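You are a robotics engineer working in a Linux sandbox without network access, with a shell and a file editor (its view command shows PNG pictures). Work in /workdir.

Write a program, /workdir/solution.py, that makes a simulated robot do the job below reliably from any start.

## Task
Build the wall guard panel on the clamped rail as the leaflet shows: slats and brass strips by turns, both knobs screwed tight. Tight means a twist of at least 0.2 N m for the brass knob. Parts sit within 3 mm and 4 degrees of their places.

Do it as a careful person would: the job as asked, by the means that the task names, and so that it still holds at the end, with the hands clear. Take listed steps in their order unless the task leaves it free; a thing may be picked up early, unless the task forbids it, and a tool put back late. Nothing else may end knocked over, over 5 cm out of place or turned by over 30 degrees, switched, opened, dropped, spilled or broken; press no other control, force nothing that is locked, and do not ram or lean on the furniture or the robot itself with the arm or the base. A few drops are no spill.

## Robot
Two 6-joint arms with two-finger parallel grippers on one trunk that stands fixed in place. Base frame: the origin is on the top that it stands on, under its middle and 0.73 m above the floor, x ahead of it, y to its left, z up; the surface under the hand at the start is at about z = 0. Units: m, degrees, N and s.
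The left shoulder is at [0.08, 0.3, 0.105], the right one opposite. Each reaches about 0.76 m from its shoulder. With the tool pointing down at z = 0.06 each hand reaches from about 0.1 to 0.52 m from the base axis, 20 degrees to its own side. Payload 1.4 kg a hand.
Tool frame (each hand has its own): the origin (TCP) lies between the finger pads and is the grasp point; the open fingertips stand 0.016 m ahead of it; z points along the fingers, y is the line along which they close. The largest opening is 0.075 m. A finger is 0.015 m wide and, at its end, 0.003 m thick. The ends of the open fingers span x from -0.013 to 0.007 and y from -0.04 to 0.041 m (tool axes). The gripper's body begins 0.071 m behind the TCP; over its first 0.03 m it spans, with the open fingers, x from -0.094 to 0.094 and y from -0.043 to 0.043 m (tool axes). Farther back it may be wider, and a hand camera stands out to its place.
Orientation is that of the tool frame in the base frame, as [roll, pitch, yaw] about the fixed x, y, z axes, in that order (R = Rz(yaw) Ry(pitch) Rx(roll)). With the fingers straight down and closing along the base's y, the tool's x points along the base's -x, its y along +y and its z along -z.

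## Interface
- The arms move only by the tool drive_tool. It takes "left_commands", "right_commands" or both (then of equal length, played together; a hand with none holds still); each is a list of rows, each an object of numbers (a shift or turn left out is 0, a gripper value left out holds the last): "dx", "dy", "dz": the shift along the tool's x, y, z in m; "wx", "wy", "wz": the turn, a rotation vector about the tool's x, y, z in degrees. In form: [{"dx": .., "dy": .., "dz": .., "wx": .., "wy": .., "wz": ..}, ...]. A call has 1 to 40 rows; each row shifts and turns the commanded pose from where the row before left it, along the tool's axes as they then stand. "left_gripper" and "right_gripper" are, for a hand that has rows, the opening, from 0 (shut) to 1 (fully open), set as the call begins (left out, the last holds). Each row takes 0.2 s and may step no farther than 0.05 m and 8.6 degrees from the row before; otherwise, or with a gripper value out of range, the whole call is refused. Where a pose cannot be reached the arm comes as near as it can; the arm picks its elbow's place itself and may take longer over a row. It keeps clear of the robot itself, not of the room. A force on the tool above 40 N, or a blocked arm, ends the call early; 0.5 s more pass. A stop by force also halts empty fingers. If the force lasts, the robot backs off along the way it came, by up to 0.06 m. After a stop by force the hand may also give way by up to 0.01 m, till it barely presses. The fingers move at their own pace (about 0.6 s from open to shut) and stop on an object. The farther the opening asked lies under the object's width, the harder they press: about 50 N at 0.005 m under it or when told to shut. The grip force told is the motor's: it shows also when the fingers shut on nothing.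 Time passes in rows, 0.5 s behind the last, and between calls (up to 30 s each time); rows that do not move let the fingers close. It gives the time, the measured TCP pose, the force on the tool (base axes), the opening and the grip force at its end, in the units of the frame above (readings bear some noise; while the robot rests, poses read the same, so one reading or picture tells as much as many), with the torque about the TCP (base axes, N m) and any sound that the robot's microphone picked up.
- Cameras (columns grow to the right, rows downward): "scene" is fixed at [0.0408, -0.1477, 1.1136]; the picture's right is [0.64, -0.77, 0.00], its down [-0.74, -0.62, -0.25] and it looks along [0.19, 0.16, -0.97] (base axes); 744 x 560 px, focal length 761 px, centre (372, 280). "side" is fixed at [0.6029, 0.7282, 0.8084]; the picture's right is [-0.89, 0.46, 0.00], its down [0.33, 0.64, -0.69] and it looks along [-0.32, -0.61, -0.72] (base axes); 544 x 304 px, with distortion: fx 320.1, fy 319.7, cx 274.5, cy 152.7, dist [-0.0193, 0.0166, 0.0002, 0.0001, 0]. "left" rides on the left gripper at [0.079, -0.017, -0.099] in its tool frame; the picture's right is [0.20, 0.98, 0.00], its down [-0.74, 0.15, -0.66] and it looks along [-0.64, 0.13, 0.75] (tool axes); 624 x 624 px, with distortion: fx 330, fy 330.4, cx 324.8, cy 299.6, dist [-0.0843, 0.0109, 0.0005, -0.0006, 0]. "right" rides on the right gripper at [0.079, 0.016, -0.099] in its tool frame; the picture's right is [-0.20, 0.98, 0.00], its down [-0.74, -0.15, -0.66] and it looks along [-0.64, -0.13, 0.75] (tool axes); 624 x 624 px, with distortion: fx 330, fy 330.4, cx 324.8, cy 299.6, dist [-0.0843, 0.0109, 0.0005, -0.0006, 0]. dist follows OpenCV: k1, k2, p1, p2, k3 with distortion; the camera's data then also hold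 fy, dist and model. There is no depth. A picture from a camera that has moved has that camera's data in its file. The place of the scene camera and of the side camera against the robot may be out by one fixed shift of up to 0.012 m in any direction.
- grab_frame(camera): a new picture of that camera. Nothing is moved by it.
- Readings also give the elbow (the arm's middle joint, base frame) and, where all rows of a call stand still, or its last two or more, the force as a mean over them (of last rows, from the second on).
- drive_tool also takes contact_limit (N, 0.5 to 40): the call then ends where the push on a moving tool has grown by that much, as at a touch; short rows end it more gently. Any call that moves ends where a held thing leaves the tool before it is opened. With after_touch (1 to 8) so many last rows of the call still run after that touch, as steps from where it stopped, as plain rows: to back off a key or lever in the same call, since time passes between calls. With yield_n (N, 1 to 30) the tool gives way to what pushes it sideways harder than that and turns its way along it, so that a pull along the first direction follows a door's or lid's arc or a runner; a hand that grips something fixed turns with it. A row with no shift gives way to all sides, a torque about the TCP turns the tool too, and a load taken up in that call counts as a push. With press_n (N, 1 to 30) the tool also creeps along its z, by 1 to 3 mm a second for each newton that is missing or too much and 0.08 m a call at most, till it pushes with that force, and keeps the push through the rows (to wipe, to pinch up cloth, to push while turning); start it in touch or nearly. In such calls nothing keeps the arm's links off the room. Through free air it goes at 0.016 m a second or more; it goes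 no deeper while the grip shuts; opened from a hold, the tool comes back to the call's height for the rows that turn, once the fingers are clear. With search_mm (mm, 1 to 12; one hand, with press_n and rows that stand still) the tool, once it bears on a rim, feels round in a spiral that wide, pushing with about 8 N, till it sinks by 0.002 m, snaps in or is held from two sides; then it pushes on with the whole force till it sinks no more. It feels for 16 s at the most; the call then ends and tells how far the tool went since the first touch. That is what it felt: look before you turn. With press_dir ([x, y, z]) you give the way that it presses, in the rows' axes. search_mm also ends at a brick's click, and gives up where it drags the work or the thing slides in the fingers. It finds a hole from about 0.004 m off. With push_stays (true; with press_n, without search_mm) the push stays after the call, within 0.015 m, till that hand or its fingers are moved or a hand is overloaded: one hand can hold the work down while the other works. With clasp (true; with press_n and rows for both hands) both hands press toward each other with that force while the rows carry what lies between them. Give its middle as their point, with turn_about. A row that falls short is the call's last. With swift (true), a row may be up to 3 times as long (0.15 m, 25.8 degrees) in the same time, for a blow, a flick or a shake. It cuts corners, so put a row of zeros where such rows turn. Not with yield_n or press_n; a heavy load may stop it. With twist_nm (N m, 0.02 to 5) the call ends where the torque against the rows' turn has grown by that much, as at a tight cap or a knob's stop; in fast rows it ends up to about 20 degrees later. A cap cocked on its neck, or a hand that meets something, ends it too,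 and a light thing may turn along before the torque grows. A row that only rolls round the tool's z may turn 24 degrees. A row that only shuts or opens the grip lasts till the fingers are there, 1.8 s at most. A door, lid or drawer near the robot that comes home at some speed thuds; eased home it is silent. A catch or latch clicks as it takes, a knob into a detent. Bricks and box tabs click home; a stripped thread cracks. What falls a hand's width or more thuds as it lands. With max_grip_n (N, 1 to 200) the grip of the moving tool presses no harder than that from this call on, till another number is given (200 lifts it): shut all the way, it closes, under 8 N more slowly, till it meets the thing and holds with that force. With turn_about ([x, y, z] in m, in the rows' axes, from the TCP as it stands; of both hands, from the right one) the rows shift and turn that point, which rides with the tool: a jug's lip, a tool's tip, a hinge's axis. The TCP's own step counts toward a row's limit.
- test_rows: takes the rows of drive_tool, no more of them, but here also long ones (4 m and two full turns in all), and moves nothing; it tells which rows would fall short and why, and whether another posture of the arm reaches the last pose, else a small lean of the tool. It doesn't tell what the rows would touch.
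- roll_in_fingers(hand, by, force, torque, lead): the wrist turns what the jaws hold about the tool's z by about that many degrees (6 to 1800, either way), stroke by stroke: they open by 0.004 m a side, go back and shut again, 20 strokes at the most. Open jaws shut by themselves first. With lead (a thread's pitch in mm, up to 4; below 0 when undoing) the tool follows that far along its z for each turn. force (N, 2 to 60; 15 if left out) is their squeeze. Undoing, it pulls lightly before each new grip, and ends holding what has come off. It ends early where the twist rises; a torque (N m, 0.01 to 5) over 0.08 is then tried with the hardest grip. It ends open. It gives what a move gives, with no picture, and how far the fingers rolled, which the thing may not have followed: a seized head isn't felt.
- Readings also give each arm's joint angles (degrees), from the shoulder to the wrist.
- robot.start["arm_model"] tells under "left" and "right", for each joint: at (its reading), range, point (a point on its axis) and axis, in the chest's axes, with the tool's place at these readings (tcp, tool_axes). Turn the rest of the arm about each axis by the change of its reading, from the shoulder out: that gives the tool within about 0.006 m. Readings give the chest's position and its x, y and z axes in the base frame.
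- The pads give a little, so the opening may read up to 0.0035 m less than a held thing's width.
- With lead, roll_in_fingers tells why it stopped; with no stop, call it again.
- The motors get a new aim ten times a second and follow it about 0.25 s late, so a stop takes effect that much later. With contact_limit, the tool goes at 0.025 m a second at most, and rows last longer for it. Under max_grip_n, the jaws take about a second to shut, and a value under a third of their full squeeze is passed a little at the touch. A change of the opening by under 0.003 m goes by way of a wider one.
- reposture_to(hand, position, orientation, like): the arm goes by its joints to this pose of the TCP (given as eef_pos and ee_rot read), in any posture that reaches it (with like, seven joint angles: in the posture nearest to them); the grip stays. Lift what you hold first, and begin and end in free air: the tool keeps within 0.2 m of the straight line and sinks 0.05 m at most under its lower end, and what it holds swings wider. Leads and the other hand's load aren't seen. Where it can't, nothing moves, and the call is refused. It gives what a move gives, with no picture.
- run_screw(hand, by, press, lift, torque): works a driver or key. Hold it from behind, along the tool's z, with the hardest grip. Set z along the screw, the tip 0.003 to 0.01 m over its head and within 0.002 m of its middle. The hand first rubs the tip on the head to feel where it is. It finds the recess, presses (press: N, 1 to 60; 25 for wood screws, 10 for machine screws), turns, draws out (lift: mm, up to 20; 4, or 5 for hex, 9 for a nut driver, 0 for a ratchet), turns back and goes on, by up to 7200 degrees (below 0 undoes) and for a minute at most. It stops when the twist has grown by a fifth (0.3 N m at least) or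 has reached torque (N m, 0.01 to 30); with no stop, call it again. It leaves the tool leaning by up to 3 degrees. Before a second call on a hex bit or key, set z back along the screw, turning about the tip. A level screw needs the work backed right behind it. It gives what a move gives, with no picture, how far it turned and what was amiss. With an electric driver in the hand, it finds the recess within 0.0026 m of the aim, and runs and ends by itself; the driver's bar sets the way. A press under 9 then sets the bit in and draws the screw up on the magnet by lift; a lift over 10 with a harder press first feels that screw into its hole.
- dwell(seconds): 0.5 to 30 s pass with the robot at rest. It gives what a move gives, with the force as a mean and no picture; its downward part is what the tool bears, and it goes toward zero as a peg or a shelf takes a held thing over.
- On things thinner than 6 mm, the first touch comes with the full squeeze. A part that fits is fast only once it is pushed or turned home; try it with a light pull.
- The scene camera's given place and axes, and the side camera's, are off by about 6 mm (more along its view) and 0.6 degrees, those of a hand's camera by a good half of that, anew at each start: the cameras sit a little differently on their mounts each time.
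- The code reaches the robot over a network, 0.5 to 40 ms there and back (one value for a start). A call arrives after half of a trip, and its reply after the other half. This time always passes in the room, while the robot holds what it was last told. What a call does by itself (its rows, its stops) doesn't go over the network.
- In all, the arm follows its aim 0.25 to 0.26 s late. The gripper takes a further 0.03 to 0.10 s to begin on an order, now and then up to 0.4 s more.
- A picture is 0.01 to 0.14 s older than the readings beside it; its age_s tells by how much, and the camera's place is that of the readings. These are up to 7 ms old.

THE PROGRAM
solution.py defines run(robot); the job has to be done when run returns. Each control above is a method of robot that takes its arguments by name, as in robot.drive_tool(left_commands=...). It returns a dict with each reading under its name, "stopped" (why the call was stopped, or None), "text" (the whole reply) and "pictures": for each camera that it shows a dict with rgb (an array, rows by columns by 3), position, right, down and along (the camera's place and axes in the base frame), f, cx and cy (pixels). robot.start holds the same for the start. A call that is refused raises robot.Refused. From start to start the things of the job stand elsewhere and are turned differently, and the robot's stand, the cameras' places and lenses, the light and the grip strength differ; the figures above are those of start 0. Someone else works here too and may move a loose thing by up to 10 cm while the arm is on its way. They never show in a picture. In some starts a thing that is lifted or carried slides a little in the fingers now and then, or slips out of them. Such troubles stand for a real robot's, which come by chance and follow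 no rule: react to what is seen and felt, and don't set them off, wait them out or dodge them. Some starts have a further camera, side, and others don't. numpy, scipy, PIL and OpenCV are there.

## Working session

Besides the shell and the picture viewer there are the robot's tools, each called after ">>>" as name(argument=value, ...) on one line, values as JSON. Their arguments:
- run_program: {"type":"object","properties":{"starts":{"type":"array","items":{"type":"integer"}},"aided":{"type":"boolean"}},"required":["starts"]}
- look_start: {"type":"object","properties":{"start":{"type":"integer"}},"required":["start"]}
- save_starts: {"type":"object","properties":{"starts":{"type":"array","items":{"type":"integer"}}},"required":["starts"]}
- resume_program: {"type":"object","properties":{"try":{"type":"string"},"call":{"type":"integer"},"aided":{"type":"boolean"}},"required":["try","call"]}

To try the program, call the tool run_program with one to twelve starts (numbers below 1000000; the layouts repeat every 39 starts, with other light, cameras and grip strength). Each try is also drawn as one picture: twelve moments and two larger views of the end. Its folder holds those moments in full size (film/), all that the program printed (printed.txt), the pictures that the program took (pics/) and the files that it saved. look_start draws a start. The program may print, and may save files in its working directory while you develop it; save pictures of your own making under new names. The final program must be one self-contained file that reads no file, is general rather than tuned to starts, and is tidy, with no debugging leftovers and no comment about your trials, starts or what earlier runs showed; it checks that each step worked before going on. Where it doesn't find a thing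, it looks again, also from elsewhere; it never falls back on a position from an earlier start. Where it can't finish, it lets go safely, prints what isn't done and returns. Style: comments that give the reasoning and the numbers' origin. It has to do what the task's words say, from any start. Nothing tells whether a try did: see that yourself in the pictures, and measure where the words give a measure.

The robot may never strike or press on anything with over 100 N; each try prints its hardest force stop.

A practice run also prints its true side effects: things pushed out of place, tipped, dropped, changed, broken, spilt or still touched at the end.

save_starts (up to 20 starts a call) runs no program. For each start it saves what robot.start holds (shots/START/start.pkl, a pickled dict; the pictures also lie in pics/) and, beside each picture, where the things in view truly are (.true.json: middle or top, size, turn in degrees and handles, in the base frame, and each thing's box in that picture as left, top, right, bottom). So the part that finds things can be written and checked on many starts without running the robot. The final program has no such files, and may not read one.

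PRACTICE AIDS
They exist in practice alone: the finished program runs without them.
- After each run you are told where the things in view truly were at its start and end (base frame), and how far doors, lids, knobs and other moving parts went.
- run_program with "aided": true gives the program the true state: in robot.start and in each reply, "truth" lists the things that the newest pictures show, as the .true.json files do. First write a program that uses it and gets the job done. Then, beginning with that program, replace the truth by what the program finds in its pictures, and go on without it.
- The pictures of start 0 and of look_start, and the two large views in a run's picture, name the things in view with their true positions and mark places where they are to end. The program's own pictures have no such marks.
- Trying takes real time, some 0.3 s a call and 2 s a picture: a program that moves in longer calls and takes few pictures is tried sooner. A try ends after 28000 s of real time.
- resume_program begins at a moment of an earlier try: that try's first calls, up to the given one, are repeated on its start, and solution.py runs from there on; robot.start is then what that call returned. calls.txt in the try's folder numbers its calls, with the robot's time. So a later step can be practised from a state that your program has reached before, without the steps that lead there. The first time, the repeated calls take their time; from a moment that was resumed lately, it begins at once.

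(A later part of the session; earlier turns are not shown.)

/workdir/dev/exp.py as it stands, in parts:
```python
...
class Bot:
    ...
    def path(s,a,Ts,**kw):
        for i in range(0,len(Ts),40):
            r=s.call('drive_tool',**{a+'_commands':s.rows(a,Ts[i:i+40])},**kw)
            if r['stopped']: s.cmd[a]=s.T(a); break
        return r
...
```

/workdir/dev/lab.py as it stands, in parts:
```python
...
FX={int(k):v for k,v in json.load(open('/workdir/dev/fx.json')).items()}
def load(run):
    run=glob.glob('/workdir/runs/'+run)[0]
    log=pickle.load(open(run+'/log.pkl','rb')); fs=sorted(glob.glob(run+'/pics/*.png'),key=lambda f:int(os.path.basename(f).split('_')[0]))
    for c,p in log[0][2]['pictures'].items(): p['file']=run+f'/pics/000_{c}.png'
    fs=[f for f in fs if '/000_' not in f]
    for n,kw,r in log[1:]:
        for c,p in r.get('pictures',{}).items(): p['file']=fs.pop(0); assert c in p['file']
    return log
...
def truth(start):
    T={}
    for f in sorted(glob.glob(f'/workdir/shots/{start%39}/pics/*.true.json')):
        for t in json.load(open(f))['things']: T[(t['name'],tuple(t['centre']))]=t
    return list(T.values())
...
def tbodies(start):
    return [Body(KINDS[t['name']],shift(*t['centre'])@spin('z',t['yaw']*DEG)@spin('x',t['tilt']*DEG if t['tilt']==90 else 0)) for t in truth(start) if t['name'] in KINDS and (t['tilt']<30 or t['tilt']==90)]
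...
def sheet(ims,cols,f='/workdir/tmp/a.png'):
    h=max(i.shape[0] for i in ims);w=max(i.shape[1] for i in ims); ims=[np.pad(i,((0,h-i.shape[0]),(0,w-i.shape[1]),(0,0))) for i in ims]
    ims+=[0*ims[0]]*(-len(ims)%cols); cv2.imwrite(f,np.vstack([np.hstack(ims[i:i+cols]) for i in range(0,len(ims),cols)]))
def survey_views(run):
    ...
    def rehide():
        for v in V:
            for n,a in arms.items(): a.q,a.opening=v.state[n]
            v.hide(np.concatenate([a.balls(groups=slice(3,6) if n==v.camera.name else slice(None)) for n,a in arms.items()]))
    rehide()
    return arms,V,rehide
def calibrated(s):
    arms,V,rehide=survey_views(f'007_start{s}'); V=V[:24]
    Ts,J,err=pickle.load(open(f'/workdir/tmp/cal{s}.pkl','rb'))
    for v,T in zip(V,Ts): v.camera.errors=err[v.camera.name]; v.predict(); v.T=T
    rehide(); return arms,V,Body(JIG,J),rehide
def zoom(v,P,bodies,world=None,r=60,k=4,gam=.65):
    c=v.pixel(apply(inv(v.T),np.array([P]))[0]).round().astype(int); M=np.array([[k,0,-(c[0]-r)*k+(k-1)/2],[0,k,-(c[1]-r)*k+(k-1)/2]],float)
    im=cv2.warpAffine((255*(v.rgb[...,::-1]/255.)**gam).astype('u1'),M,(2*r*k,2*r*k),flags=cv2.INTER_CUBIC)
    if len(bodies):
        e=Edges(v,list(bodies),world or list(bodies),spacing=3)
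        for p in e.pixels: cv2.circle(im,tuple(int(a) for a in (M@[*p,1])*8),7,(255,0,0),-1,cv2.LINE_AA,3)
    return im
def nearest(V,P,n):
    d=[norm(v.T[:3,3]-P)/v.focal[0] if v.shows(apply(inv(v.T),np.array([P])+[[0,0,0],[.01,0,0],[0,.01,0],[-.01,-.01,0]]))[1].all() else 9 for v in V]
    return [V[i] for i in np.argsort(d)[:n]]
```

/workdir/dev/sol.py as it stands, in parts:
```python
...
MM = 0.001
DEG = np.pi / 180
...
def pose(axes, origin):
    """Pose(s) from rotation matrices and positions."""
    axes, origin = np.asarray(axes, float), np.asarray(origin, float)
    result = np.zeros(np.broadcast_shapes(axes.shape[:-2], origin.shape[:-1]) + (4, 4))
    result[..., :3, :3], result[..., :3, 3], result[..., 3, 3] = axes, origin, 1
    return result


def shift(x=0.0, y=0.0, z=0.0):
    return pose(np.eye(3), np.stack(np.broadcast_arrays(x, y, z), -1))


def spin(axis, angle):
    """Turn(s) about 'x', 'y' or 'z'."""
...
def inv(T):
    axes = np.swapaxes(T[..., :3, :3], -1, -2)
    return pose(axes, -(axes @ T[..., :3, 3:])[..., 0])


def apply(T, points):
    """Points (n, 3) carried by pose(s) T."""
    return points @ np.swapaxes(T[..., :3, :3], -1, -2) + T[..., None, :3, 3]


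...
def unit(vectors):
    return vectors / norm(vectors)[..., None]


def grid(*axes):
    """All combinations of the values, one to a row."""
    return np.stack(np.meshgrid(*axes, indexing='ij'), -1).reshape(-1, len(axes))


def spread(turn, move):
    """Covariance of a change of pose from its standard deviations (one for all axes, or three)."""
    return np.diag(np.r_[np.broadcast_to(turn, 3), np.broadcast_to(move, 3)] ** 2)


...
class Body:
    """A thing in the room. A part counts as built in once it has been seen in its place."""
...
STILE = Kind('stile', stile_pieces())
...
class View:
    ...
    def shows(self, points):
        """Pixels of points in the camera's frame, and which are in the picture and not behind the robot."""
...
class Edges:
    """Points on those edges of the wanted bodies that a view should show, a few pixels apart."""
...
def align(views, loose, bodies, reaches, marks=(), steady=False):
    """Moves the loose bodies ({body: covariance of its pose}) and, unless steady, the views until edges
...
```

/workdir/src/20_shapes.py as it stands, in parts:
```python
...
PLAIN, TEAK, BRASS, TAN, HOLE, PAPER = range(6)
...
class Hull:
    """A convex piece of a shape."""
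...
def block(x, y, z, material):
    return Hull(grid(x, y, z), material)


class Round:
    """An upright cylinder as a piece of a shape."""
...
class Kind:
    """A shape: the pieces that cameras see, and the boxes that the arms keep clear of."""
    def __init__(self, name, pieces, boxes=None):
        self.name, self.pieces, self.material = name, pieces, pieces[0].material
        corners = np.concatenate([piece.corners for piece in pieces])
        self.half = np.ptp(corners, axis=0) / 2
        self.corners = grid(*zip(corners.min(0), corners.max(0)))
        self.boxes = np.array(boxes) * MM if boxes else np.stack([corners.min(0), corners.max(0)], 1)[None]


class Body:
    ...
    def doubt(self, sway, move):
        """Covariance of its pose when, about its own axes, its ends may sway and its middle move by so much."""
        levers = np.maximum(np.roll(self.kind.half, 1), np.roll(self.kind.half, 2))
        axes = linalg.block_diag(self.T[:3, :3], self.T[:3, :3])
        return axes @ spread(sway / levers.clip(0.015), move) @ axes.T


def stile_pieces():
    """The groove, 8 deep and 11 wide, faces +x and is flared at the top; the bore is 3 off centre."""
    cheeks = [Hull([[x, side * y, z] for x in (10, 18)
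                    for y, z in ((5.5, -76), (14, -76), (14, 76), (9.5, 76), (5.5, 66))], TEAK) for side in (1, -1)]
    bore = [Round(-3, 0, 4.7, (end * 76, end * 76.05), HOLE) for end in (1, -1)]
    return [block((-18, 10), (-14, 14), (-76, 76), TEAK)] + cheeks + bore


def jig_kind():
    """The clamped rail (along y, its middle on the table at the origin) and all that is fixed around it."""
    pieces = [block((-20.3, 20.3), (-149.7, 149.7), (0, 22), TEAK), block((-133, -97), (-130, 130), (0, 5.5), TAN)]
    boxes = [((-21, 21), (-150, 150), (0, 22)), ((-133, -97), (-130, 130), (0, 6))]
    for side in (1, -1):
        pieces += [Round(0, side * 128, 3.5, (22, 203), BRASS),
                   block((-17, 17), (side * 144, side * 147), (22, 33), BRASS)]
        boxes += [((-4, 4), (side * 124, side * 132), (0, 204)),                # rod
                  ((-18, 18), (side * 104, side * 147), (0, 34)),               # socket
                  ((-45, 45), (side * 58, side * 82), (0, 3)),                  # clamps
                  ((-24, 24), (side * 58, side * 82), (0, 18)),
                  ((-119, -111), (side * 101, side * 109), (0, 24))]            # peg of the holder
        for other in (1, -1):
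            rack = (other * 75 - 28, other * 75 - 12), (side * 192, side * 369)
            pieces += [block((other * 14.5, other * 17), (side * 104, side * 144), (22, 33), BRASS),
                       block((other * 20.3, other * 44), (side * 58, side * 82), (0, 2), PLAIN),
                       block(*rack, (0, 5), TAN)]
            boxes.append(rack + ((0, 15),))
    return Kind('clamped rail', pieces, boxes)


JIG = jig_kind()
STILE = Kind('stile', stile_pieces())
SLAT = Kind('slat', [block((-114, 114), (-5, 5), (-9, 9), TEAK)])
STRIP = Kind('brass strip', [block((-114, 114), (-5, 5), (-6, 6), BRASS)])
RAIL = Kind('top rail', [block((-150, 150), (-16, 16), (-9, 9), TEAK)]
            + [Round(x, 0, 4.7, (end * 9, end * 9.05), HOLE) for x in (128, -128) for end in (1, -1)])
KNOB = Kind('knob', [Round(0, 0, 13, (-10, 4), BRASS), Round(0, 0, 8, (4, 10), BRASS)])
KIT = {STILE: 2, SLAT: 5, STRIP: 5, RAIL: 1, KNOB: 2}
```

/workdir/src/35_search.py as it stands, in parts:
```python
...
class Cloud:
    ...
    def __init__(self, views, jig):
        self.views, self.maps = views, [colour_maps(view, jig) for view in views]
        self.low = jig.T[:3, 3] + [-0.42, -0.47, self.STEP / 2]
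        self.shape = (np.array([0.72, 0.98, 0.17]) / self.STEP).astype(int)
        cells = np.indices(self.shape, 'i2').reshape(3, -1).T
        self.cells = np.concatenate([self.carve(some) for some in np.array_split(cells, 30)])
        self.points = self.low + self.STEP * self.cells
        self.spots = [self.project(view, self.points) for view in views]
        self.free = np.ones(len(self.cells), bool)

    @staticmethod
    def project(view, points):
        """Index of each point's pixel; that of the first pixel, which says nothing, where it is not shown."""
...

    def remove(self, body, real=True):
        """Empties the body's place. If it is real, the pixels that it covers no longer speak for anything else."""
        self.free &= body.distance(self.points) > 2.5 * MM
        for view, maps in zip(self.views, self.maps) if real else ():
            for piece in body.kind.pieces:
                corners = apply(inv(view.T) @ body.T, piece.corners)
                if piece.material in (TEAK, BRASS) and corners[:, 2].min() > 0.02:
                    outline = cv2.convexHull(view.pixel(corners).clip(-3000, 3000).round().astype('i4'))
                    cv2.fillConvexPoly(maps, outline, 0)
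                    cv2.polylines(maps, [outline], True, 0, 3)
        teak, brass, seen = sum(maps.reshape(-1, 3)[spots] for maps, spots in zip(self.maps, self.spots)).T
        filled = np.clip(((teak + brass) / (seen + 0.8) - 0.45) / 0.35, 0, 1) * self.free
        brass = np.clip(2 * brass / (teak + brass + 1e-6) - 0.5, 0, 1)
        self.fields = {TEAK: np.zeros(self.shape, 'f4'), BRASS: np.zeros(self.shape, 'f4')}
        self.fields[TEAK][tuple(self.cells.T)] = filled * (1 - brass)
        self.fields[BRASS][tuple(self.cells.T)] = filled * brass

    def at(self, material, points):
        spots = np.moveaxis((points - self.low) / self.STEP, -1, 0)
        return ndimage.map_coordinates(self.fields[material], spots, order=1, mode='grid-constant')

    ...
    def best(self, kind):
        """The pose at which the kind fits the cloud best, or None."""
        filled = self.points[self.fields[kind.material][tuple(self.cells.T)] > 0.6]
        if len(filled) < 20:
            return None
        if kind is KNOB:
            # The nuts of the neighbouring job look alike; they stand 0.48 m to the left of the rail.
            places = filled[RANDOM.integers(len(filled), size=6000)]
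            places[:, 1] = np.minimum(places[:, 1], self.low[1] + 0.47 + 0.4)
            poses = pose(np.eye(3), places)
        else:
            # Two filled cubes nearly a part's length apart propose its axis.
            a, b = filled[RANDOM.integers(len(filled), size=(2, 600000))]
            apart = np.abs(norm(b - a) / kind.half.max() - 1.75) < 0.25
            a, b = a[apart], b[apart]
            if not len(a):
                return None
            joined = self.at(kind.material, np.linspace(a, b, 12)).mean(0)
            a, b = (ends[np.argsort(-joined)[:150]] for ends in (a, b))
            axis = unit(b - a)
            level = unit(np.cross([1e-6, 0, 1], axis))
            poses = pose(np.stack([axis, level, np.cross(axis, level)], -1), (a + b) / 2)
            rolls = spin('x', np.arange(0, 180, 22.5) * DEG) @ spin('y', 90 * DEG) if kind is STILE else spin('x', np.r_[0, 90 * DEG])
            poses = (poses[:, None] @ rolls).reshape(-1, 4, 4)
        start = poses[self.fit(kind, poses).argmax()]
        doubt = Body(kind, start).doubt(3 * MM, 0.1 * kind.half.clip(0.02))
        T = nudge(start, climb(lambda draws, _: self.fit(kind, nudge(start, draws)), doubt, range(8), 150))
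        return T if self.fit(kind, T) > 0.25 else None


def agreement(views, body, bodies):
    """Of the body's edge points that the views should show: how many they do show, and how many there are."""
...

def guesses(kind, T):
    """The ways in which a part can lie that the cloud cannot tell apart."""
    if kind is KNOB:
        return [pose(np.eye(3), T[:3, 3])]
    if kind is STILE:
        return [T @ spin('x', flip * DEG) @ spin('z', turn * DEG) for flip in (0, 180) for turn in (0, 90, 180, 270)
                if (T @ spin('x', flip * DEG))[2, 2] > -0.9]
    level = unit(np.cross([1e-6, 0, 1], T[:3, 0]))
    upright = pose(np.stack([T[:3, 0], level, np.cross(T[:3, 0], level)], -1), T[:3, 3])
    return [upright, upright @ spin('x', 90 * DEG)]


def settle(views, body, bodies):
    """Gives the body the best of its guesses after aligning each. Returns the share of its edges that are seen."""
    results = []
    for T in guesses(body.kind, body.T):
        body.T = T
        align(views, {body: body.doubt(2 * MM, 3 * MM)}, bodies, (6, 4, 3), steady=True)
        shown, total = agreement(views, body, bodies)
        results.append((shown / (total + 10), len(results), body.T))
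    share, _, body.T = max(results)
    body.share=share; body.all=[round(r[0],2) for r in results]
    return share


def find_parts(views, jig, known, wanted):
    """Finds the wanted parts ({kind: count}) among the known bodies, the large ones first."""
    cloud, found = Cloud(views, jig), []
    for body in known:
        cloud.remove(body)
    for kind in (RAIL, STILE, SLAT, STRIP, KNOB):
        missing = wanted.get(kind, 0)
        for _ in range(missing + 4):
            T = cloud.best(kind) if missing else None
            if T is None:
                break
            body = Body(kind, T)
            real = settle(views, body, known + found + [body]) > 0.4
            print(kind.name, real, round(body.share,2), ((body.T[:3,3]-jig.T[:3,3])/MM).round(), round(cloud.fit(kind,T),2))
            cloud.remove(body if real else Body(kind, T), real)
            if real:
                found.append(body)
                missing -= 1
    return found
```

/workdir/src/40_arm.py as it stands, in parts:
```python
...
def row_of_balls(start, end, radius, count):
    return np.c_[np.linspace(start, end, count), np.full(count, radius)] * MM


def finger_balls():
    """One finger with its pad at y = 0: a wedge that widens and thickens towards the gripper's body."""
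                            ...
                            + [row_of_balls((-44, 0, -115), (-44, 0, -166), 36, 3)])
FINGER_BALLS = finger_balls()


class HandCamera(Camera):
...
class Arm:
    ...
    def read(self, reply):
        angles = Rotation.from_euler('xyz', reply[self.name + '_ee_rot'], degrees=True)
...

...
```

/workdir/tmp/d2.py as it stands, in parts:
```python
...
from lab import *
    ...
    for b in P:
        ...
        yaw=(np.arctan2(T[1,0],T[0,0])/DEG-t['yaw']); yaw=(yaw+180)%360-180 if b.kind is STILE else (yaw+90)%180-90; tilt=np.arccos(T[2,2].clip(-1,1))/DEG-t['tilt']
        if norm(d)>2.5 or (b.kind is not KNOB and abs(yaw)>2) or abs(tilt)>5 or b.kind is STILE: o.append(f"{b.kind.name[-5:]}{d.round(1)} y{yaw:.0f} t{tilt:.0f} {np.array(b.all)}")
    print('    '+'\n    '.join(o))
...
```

View /workdir/tmp/a.png

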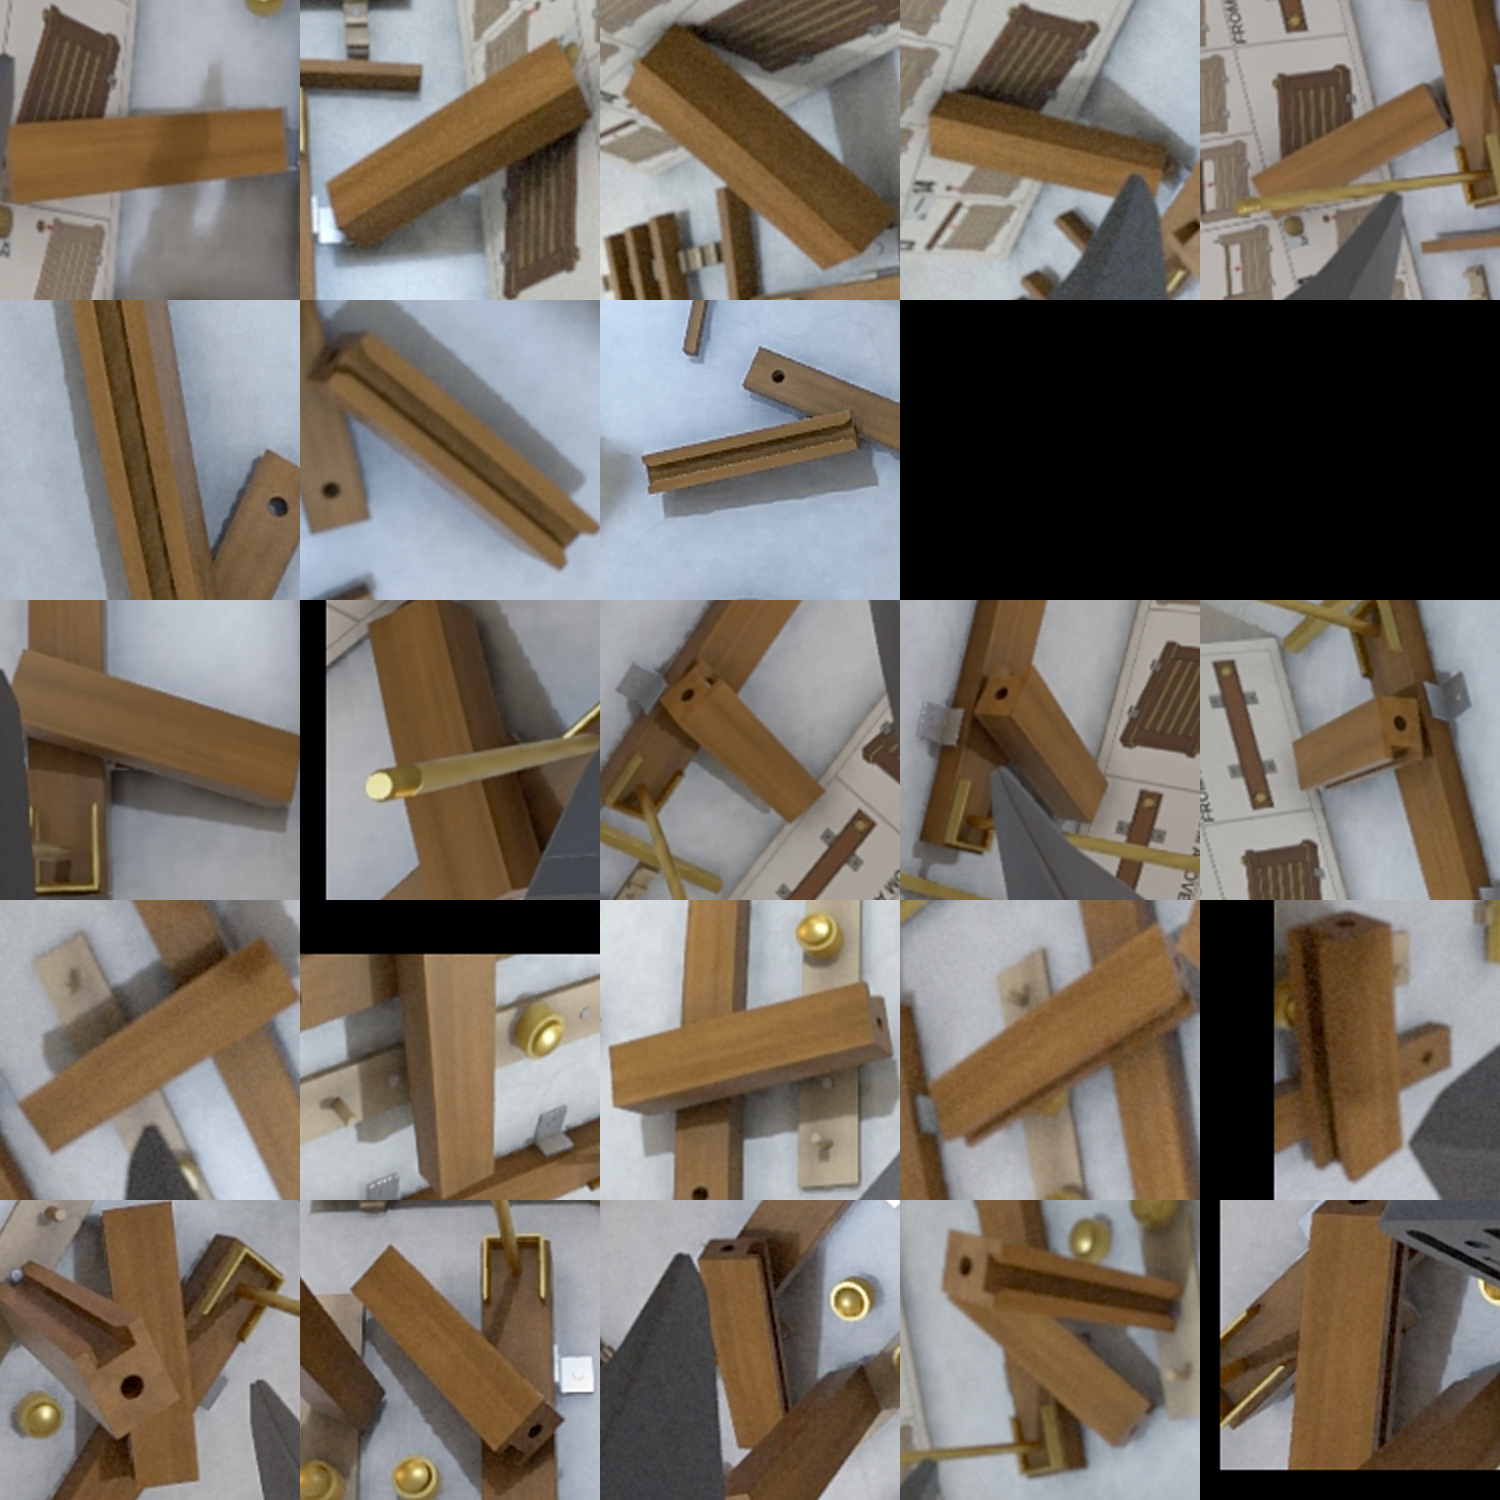

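```bash
cd /workdir && cat > tmp/d3.py <<'E'
import sys; sys.path.insert(0,'/workdir/dev')
from lab import *
ims=[]
s=4
arms,V,jig,_=calibrated(s); G=jig.T@inv(shift(*FX[s]))
b=[Body(STILE,T) for n,T in pickle.load(open('tmp/parts4.pkl','rb')) if n=='stile'][0]
for z in(68,-68):
    P=apply(b.T,np.array([[.012,0,z*MM]]))[0]
    ims+=[zoom(v,P,[],r=36,k=5) for v in nearest(V,P,4)]
for s in(7,33):
  arms,V,jig,_=calibrated(s)
  t=[t for t in truth(s) if t['name']=='grooved stile' and t['tilt']>30][0]; G=jig.T@inv(shift(*FX[s])); P=apply(G,np.array([t['centre']]))[0]+([-.065,-.02,.02] if s==7 else [.04,-.06,.02])
  ims+=[zoom(v,P,[],r=36,k=5) for v in nearest(V,P,9)[1::2]]
sheet(ims,4)
E
python tmp/d3.py
```

```text
(no output)
```

View /workdir/tmp/a.png

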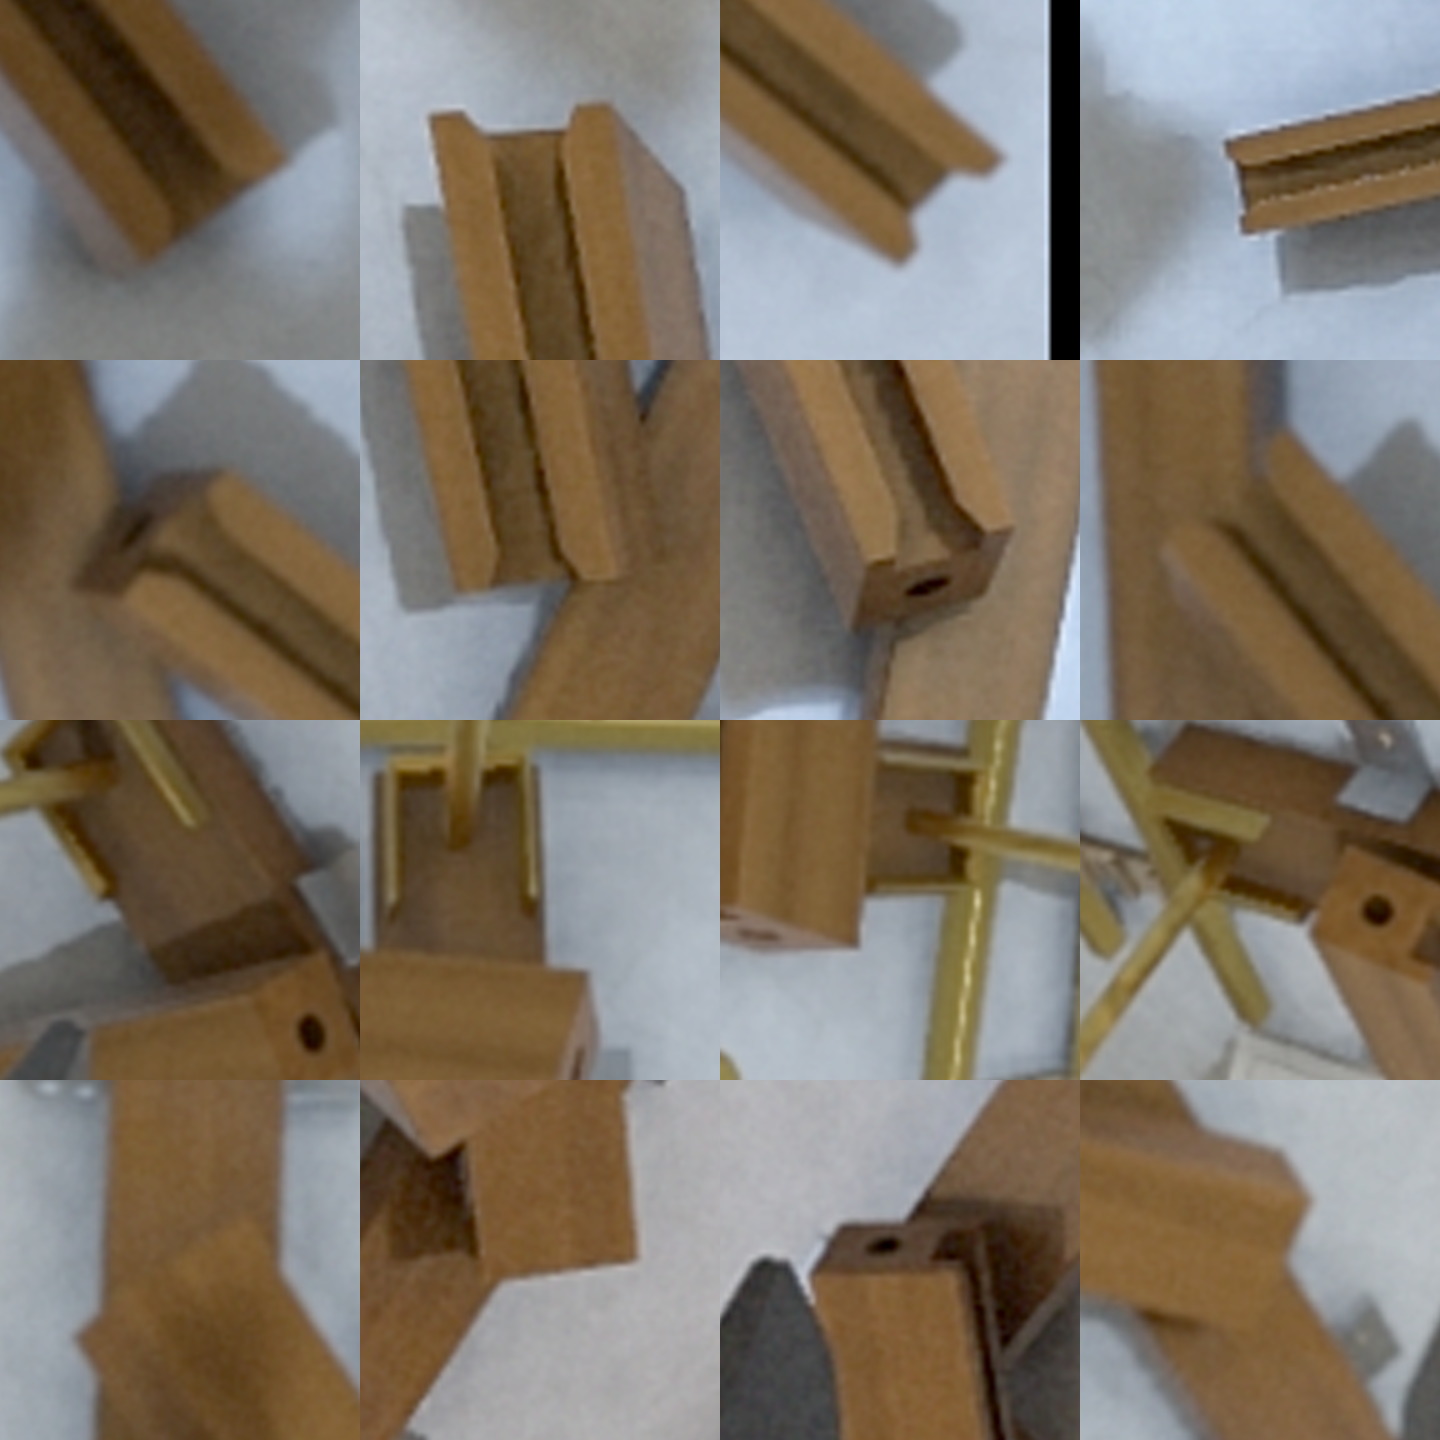

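```bash
cd /workdir && python - <<'E'
s=open('src/20_shapes.py').read()
a=s.index("def stile_pieces")
s=s[:a]+'''def stile_pieces():
    """The groove, 8 deep and 11 wide, faces +x and is flared to 18 at both ends; the bore is 3 off centre."""
    cheeks = [Hull([[x, side * y, end * z] for x in (10, 17.8) for end in (1, -1)
                    for y, z in ((13.8, 75.8), (9, 75.8), (5.5, 70))], TEAK) for side in (1, -1)]
    bore = [Round(-3, 0, 4.7, (end * 75.8, end * 75.85), HOLE) for end in (1, -1)]
    return [block((-17.8, 10), (-13.8, 13.8), (-75.8, 75.8), TEAK)] + cheeks + bore


def jig_kind():
    """The clamped rail (along y, its middle on the table at the origin) and all that is fixed around it.
    What stands on the table seems to begin 1 mm above it, where its shadow ends."""
    pieces = [block((-20.6, 20.6), (-149.6, 149.6), (1, 22.2), TEAK), block((-133.4, -97.7), (-130, 130), (1, 5.6), TAN)]
    boxes = [((-21, 21), (-150, 150), (0, 22)), ((-133, -97), (-130, 130), (0, 6))]
    for side in (1, -1):
        def across(near, far):
            return sorted((side * near, side * far))

        pieces += [Round(0, side * 128, 3.5, (22, 203), BRASS), block((-17, 17), across(144, 146.5), (22, 33), BRASS)]
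        boxes += [((-4, 4), across(124, 132), (0, 204)),                # rod
                  ((-18, 18), across(104, 147), (0, 34)),               # socket
                  ((-45, 45), across(58, 82), (0, 3)),                  # clamps
                  ((-24, 24), across(58, 82), (0, 18)),
                  ((-119, -111), across(101, 109), (0, 24))]            # peg of the holder
        for other in (1, -1):
            rack = (other * 75 - 28.4, other * 75 - 11.8), across(192.5, 368.5)
            pieces += [block((other * 15, other * 16.5), across(104.3, 144), (22, 33.3), BRASS),
                       block((other * 23.4, other * 44), across(58, 82), (2.2, 2.5), PLAIN),
                       block(*rack, (1.6, 4.9), TAN)]
            boxes.append(rack + ((0, 13),))
    return Kind('clamped rail', pieces, boxes)


def bar(name, length, width, height, material, *holes):
    """Rounded corners make a bar look 0.3 mm slimmer on each side than it is."""
    half = np.array([length, width, height]) / 2
    return Kind(name, [block(*np.outer(half - 0.3, [-1, 1]), material), *holes], [np.outer(half, [-1, 1])])


JIG = jig_kind()
STILE = Kind('stile', stile_pieces())
SLAT = bar('slat', 228, 10, 18, TEAK)
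STRIP = bar('brass strip', 228, 10, 12, BRASS)
RAIL = bar('top rail', 300, 32, 18, TEAK, *[Round(x, 0, 4.7, (end * 8.7, end * 8.75), HOLE)
                                            for x in (128, -128) for end in (1, -1)])
KNOB = Kind('knob', [Round(0, 0, 13, (-10, 4), BRASS), Round(0, 0, 8, (4, 10), BRASS)])
KIT = {STILE: 2, SLAT: 5, STRIP: 5, RAIL: 1, KNOB: 2}
'''
s=s.replace('''        self.half = np.ptp(corners, axis=0) / 2
        self.corners = grid(*zip(corners.min(0), corners.max(0)))
        self.boxes = np.array(boxes) * MM if boxes else np.stack([corners.min(0), corners.max(0)], 1)[None]
''','''        self.corners = grid(*zip(corners.min(0), corners.max(0)))
        self.boxes = np.array(boxes) * MM if boxes else np.stack([corners.min(0), corners.max(0)], 1)[None]
        self.half = self.boxes[0, :, 1]
''')
s=s.replace('''        axes = linalg.block_diag(self.T[:3, :3], self.T[:3, :3])
        return axes @ spread(sway / levers.clip(0.015), move) @ axes.T
''','''        if self.kind.half[0] > 0.1:     # a bar lies on one of its faces, so it is not free to roll
            levers[0] = levers[1]
        axes = linalg.block_diag(self.T[:3, :3], self.T[:3, :3])
        return axes @ spread(sway / levers, move) @ axes.T
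''')
open('src/20_shapes.py','w').write(s)

s=open('src/35_search.py').read()
s=s.replace('''        self.free = np.ones(len(self.cells), bool)
''','''        self.free = np.ones(len(self.cells), bool)
        self.filled, brass = self.vote()
        self.shares = {TEAK: 1 - brass, BRASS: brass}
''')
a=s.index("        teak, brass, seen = sum("); b=s.index("    def at(self, material")
s=s[:a]+'''        filled = (0.6 * self.filled + 0.4 * self.vote()[0]) * self.free
        self.fields = {material: np.zeros(self.shape, 'f4') for material in self.shares}
        for material, field in self.fields.items():
            field[tuple(self.cells.T)] = filled * self.shares[material]

'''+s[b:]
s=s.replace('''    def remove(self, body, real=True):
        """Empties the body's place. If it is real, the pixels that it covers no longer speak for anything else."""''','''    def vote(self):
        """How surely each cube is filled, and how surely with brass."""
        teak, brass, seen = sum(maps.reshape(-1, 3)[spots] for maps, spots in zip(self.maps, self.spots)).T
        return (np.clip(((teak + brass) / (seen + 0.8) - 0.45) / 0.35, 0, 1),
                np.clip(2 * brass / (teak + brass + 1e-6) - 0.5, 0, 1))

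    def remove(self, body, real=True):
        """Empties the body's place. If it is real, the pixels that it covers speak less for anything else."""''')
s=s.replace("[tuple(self.cells.T)] > 0.6]","[tuple(self.cells.T)] > 0.5]")
a=s.index("def guesses"); b=s.index("def find_parts")
s=s[:a]+'''def guesses(kind, T):
    """The ways in which a part can rest that the cloud cannot tell apart."""
    if kind is KNOB:
        return [pose(np.eye(3), T[:3, 3])]
    if kind is STILE:
        if abs(T[2, 2]) > 0.97:
            T = shift(T[0, 3], T[1, 3], np.clip(T[2, 3], 0.076, 0.082) if T[2, 3] < 0.095 else T[2, 3])
        return T @ spin('z', np.arange(0, 360, 30) * DEG)
    level = unit(np.cross([1e-6, 0, 1], T[:3, 0]))
    upright = pose(np.stack([T[:3, 0], level, np.cross(T[:3, 0], level)], -1), T[:3, 3])
    return [upright, upright @ spin('x', 90 * DEG)]


def settle(views, body, bodies):
    """Gives the body the best of its guesses after aligning each. Returns the share of its edges that are seen."""
    views = sorted(views, key=lambda view: -len(Edges(view, [body], bodies).points))[:10]
    results = []
    for T in guesses(body.kind, body.T):
        body.T = T
        align(views, {body: body.doubt(3 * MM, 3 * MM)}, bodies, (8, 5, 3), steady=True)
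        shown, total = agreement(views, body, bodies)
        results.append((shown / (total + 10), len(results), body.T))
    share, _, body.T = max(results)
    body.share=share; body.all=[round(r[0],2) for r in results]
    return share


'''+s[b:]
s=s.replace("body]) > 0.4","body]) > 0.68")
open('src/35_search.py','w').write(s)

s=open('src/40_arm.py').read()
s=s.replace("FINGER_BALLS = finger_balls()\n","FINGER_BALLS = finger_balls()\nMAST_BALLS = np.r_[row_of_balls((0, 0, 0), (0, 0, 0), 58, 1), row_of_balls((0, 0, 50), (0, 0, 800), 28, 31)]\n")
open('src/40_arm.py','w').write(s)
s=open('dev/lab.py').read()
s=s.replace("for n,a in arms.items()]))\n    rehide()","for n,a in arms.items()]+[MAST_BALLS]))\n    rehide()")
open('dev/lab.py','w').write(s)
E
python build.py - && (python tmp/c1.py 25 3 4 7 17 19 > tmp/o1.txt 2>&1 & python tmp/c1.py 20 21 24 33 36 38 > tmp/o2.txt 2>&1; wait); sed -i 's/{np.array(b.all)}/{np.sort(b.all)[::-1][:5]}/; s/ or b.kind is STILE: o.app/ or b.share<.8: o.app/; s/abs(tilt)>5/abs((tilt+90)%180-90)>5/' tmp/d2.py; (python tmp/d2.py 25 3 4 7 17 19 > tmp/o1.txt 2>&1 & python tmp/d2.py 20 21 24 33 36 38 > tmp/o2.txt 2>&1; wait); cat tmp/o1.txt tmp/o2.txt
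```

```text
   reject stile False 0.58 [ 23. 392.  19.] 0.39
   reject slat False 0.48 [177. -78.  45.] 0.53
   reject slat False 0.46 [183. -77.  50.] 0.52
   reject slat False 0.37 [-184.  124.   26.] 0.42
   reject slat False 0.65 [12. -2. 18.] 0.42
   reject slat False 0.54 [-16. -12.  34.] 0.42
   reject slat False 0.45 [177. -76.  59.] 0.42
25 13 t 39.2 [0.95 0.95 0.73 0.97 0.9  0.91 0.96 0.88 0.97 0.96 0.95 0.89 0.88]
    stile?[ 78. 422.  -5.]
    strip[-1.   0.9  0.8] y-0 t89 [0.88 0.88]
    knob[-0.6  0.3 -0.2] y88 t6 [0.89]
    knob[-0.4 -0.4  0.2] y83 t6 [0.88]
3 15 t 32.0 [0.95 0.93 0.95 0.96 0.94 0.91 0.97 0.95 0.95 0.89 0.96 0.94 0.95 0.87 0.85]
    strip[-0.3  0.1 -0.1] y-0 t90 [0.89 0.85]
    strip[-0.3 -0.8 -0.6] y0 t93 [0.95 0.94]
    knob[-0.5 -0.5  0.2] y35 t6 [0.87]
    knob[ 0.1 -0.7 -1.6] y-41 t7 [0.85]
4 15 t 31.5 [0.92 0.93 0.89 0.92 0.87 0.97 0.93 0.91 0.92 0.97 0.94 0.91 0.93 0.89 0.82]
    stile[-0.5 -1.1 -1. ] y-174 t-11 [0.89 0.8  0.65 0.64 0.62]
    strip[-0.4 -0.5  0.2] y0 t88 [0.92 0.9 ]
    strip[-0.3 -0.2 -0.1] y0 t89 [0.91 0.91]
    strip[-0.5 -0.4 -0.1] y0 t93 [0.93 0.92]
    knob[ 0.4 -0.3 -1.6] y31 t6 [0.89]
    knob[-0.6 -0.2 -1.7] y-39 t6 [0.82]
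7 15 t 28.8 [0.88 0.86 0.84 0.81 0.82 0.82 0.88 0.86 0.85 0.8  0.93 0.94 0.85 0.77 0.77]
    strip[-0.5 -2.2 -2.4] y1 t0 [0.85 0.82]
    knob[-0.8 -0.2  0.2] y-90 t3 [0.77]
    knob[-0.3 -0.2  0.2] y88 t7 [0.77]
17 15 t 22.1 [0.93 0.95 0.94 0.89 0.95 0.91 0.97 0.91 0.95 0.94 0.95 0.92 0.96 0.87 0.8 ]
    strip[-0.6 -0.3  0.3] y0 t93 [0.94 0.93]
    knob[-0.4 -0.2 -1.3] y66 t8 [0.8]
19 15 t 26.0 [0.97 0.95 0.95 0.98 0.97 0.94 0.94 0.95 0.86 0.89 0.93 0.92 0.93 0.82 0.8 ]
    strip[-0.3 -0.4  0. ] y0 t93 [0.93 0.92]
    strip[-0.5 -0.3  0.4] y-0 t94 [0.92 0.91]
    knob[ 0.3  0.4 -1.3] y53 t-9 [0.82]
    knob[ 0.2  0.  -0.8] y16 t-9 [0.8]
20 15 t 34.1 [0.86 0.93 0.89 0.93 0.91 0.93 0.96 0.98 0.96 0.93 0.94 0.91 0.88 0.88 0.81]
    strip[-0.6 -0.6 -0.5] y0 t89 [0.88 0.88]
    knob[-0.  -0.3  1. ] y55 t7 [0.81]
21 14 t 26.9 [0.88 0.9  0.92 0.93 0.89 0.9  0.97 0.93 0.86 0.91 0.9  0.92 0.91 0.89]
    stile[ 0.2 -0.4 -0.2] y-0 t-11 [0.9  0.89 0.79 0.75 0.67]
    strip[-0.3 -0.1  0.1] y0 t89 [0.91 0.9 ]
    strip[-0.4  0.2  0.2] y-0 t89 [0.9  0.89]
   reject stile False 0.51 [-39. 170.  -5.] 0.31
   reject stile False 0.49 [ 26. 330.  15.] 0.34
   reject stile False 0.53 [ 17. 289.  17.] 0.32
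   reject stile False 0.63 [ 14. 257.  12.] 0.29
   reject stile False 0.51 [105. 394.  19.] 0.32
   reject slat False 0.45 [ 147. -138.   52.] 0.55
   reject slat False 0.56 [-34. 274.  37.] 0.49
   reject slat False 0.52 [ 3. 11. 28.] 0.43
   reject slat False 0.58 [-173.  -26.   25.] 0.41
   reject slat False 0.62 [-41. 241.  37.] 0.44
   reject slat False 0.37 [-186.  -78.   33.] 0.42
   reject slat False 0.46 [ -4. -10.  43.] 0.38
   reject slat False 0.52 [ 140. -139.   41.] 0.38
24 10 t 49.4 [0.93 0.96 0.97 0.96 0.95 0.94 0.89 0.93 0.92 0.87]
    strip[-0.8 -0.1  0.4] y0 t91 [0.95 0.94]
    strip[-0.7  0.3  0.4] y0 t94 [0.93 0.92]
    knob[-0.6 -0.3 -1.1] y-10 t5 [0.92]
    knob[-0.6 -0.2 -0.5] y7 t7 [0.87]
   reject stile False 0.57 [-11. 253.  17.] 0.36
   reject stile False 0.64 [-26. 293.  11.] 0.29
   reject stile False 0.52 [-13. 324.  26.] 0.28
   reject slat False 0.56 [168. -59.  47.] 0.54
   reject slat False 0.47 [176. -60.  50.] 0.51
   reject slat False 0.68 [-202.  -37.   15.] 0.45
   reject slat False 0.64 [ 12. -10.  18.] 0.42
   reject slat False 0.61 [-16. 278.  40.] 0.43
   reject slat False 0.44 [169. -58.  61.] 0.4
33 13 t 45.9 [0.93 0.92 0.81 0.98 0.88 0.69 0.92 0.89 0.93 0.95 0.94 0.88 0.83]
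    stile[-1.1 -0.1  2.8] y0 t-3 [0.81 0.81 0.73 0.73 0.62]
    slat?[-39. 243.  50.]
    strip[ 0.2 -0.2 -0.2] y-0 t91 [0.92 0.92]
    strip[-0.2 -0.9  0.1] y-0 t88 [0.89 0.85]
    knob[ 0.  -0.1 -1.4] y-9 t7 [0.88]
    knob[-0.8  0.1  0.2] y-80 t10 [0.83]
   reject stile False 0.59 [-55. 290.  22.] 0.34
   reject slat False 0.67 [-14. 274.  36.] 0.55
   reject slat False 0.47 [ 158. -174.   54.] 0.53
   reject slat False 0.53 [ 5. 11. 25.] 0.44
   reject slat False 0.5 [-176.   30.   20.] 0.44
   reject slat False 0.54 [-12. -12.  27.] 0.43
36 14 t 30.6 [0.96 0.91 0.69 0.97 0.98 0.9  0.71 0.94 0.97 0.94 0.95 0.95 0.84 0.88]
    stile?[-20. 256.  11.]
    slat[ 0.7 -2.7 17.9] y1 t10 [0.71 0.59]
    strip[-0.1 -0.5 -0.2] y0 t89 [0.94 0.92]
    strip[-0.2 -0.4  0.1] y-0 t90 [0.95 0.95]
    knob[-0.2  0.1  0.2] y44 t6 [0.84]
    knob[-0.3  0.  -0.9] y-18 t7 [0.88]
38 15 t 22.8 [0.96 0.94 0.91 0.95 0.93 0.96 0.98 0.96 0.94 0.96 0.97 0.94 0.93 0.87 0.91]
    strip[-0.4 -0.4  0.3] y0 t88 [0.97 0.96]
    strip[-0.3 -0.6 -0. ] y0 t92 [0.94 0.93]
    strip[-0.1 -0.3 -0.2] y0 t90 [0.93 0.93]
    knob[-0.4 -0.3 -0.2] y-9 t6 [0.87]
```

```bash
cd /workdir && cat > tmp/d3.py <<'E'
import sys; sys.path.insert(0,'/workdir/dev')
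from lab import *
ims=[]
for s,p in ((25,(-283,-48,76)),(24,(-272,40,76)),(36,(-261,-175,76))):
    arms,V,jig,_=calibrated(s); P=apply(jig.T,np.array([p])*MM)[0]
    print(s,[ [v.camera.name[0] for v in V if v.shows(apply(inv(v.T),np.array([P+[0,0,z]])))[1][0]] for z in(-.07,0,.07)])
    B=tbodies(s); G=jig.T@inv(shift(*FX[s]))
    for b in B: b.T=G@b.T
    ims+=[zoom(v,P,B,r=150,k=1) for v in nearest(V,P,5)]
sheet(ims,5)
E
python tmp/d3.py
```

```text
25 [['s', 'l', 'l', 'l', 'l', 'r', 'r', 'r'], ['s', 'l', 'l', 'l', 'l', 'r', 'r', 'r', 'r'], ['s', 'l', 'r', 'r']]
24 [['l', 'r', 'r'], ['l'], ['s', 'l', 'l']]
36 [['s', 's', 'l', 'l', 'r', 'r', 'r'], ['s', 'r', 'r'], ['s', 's', 'r', 'r']]
```

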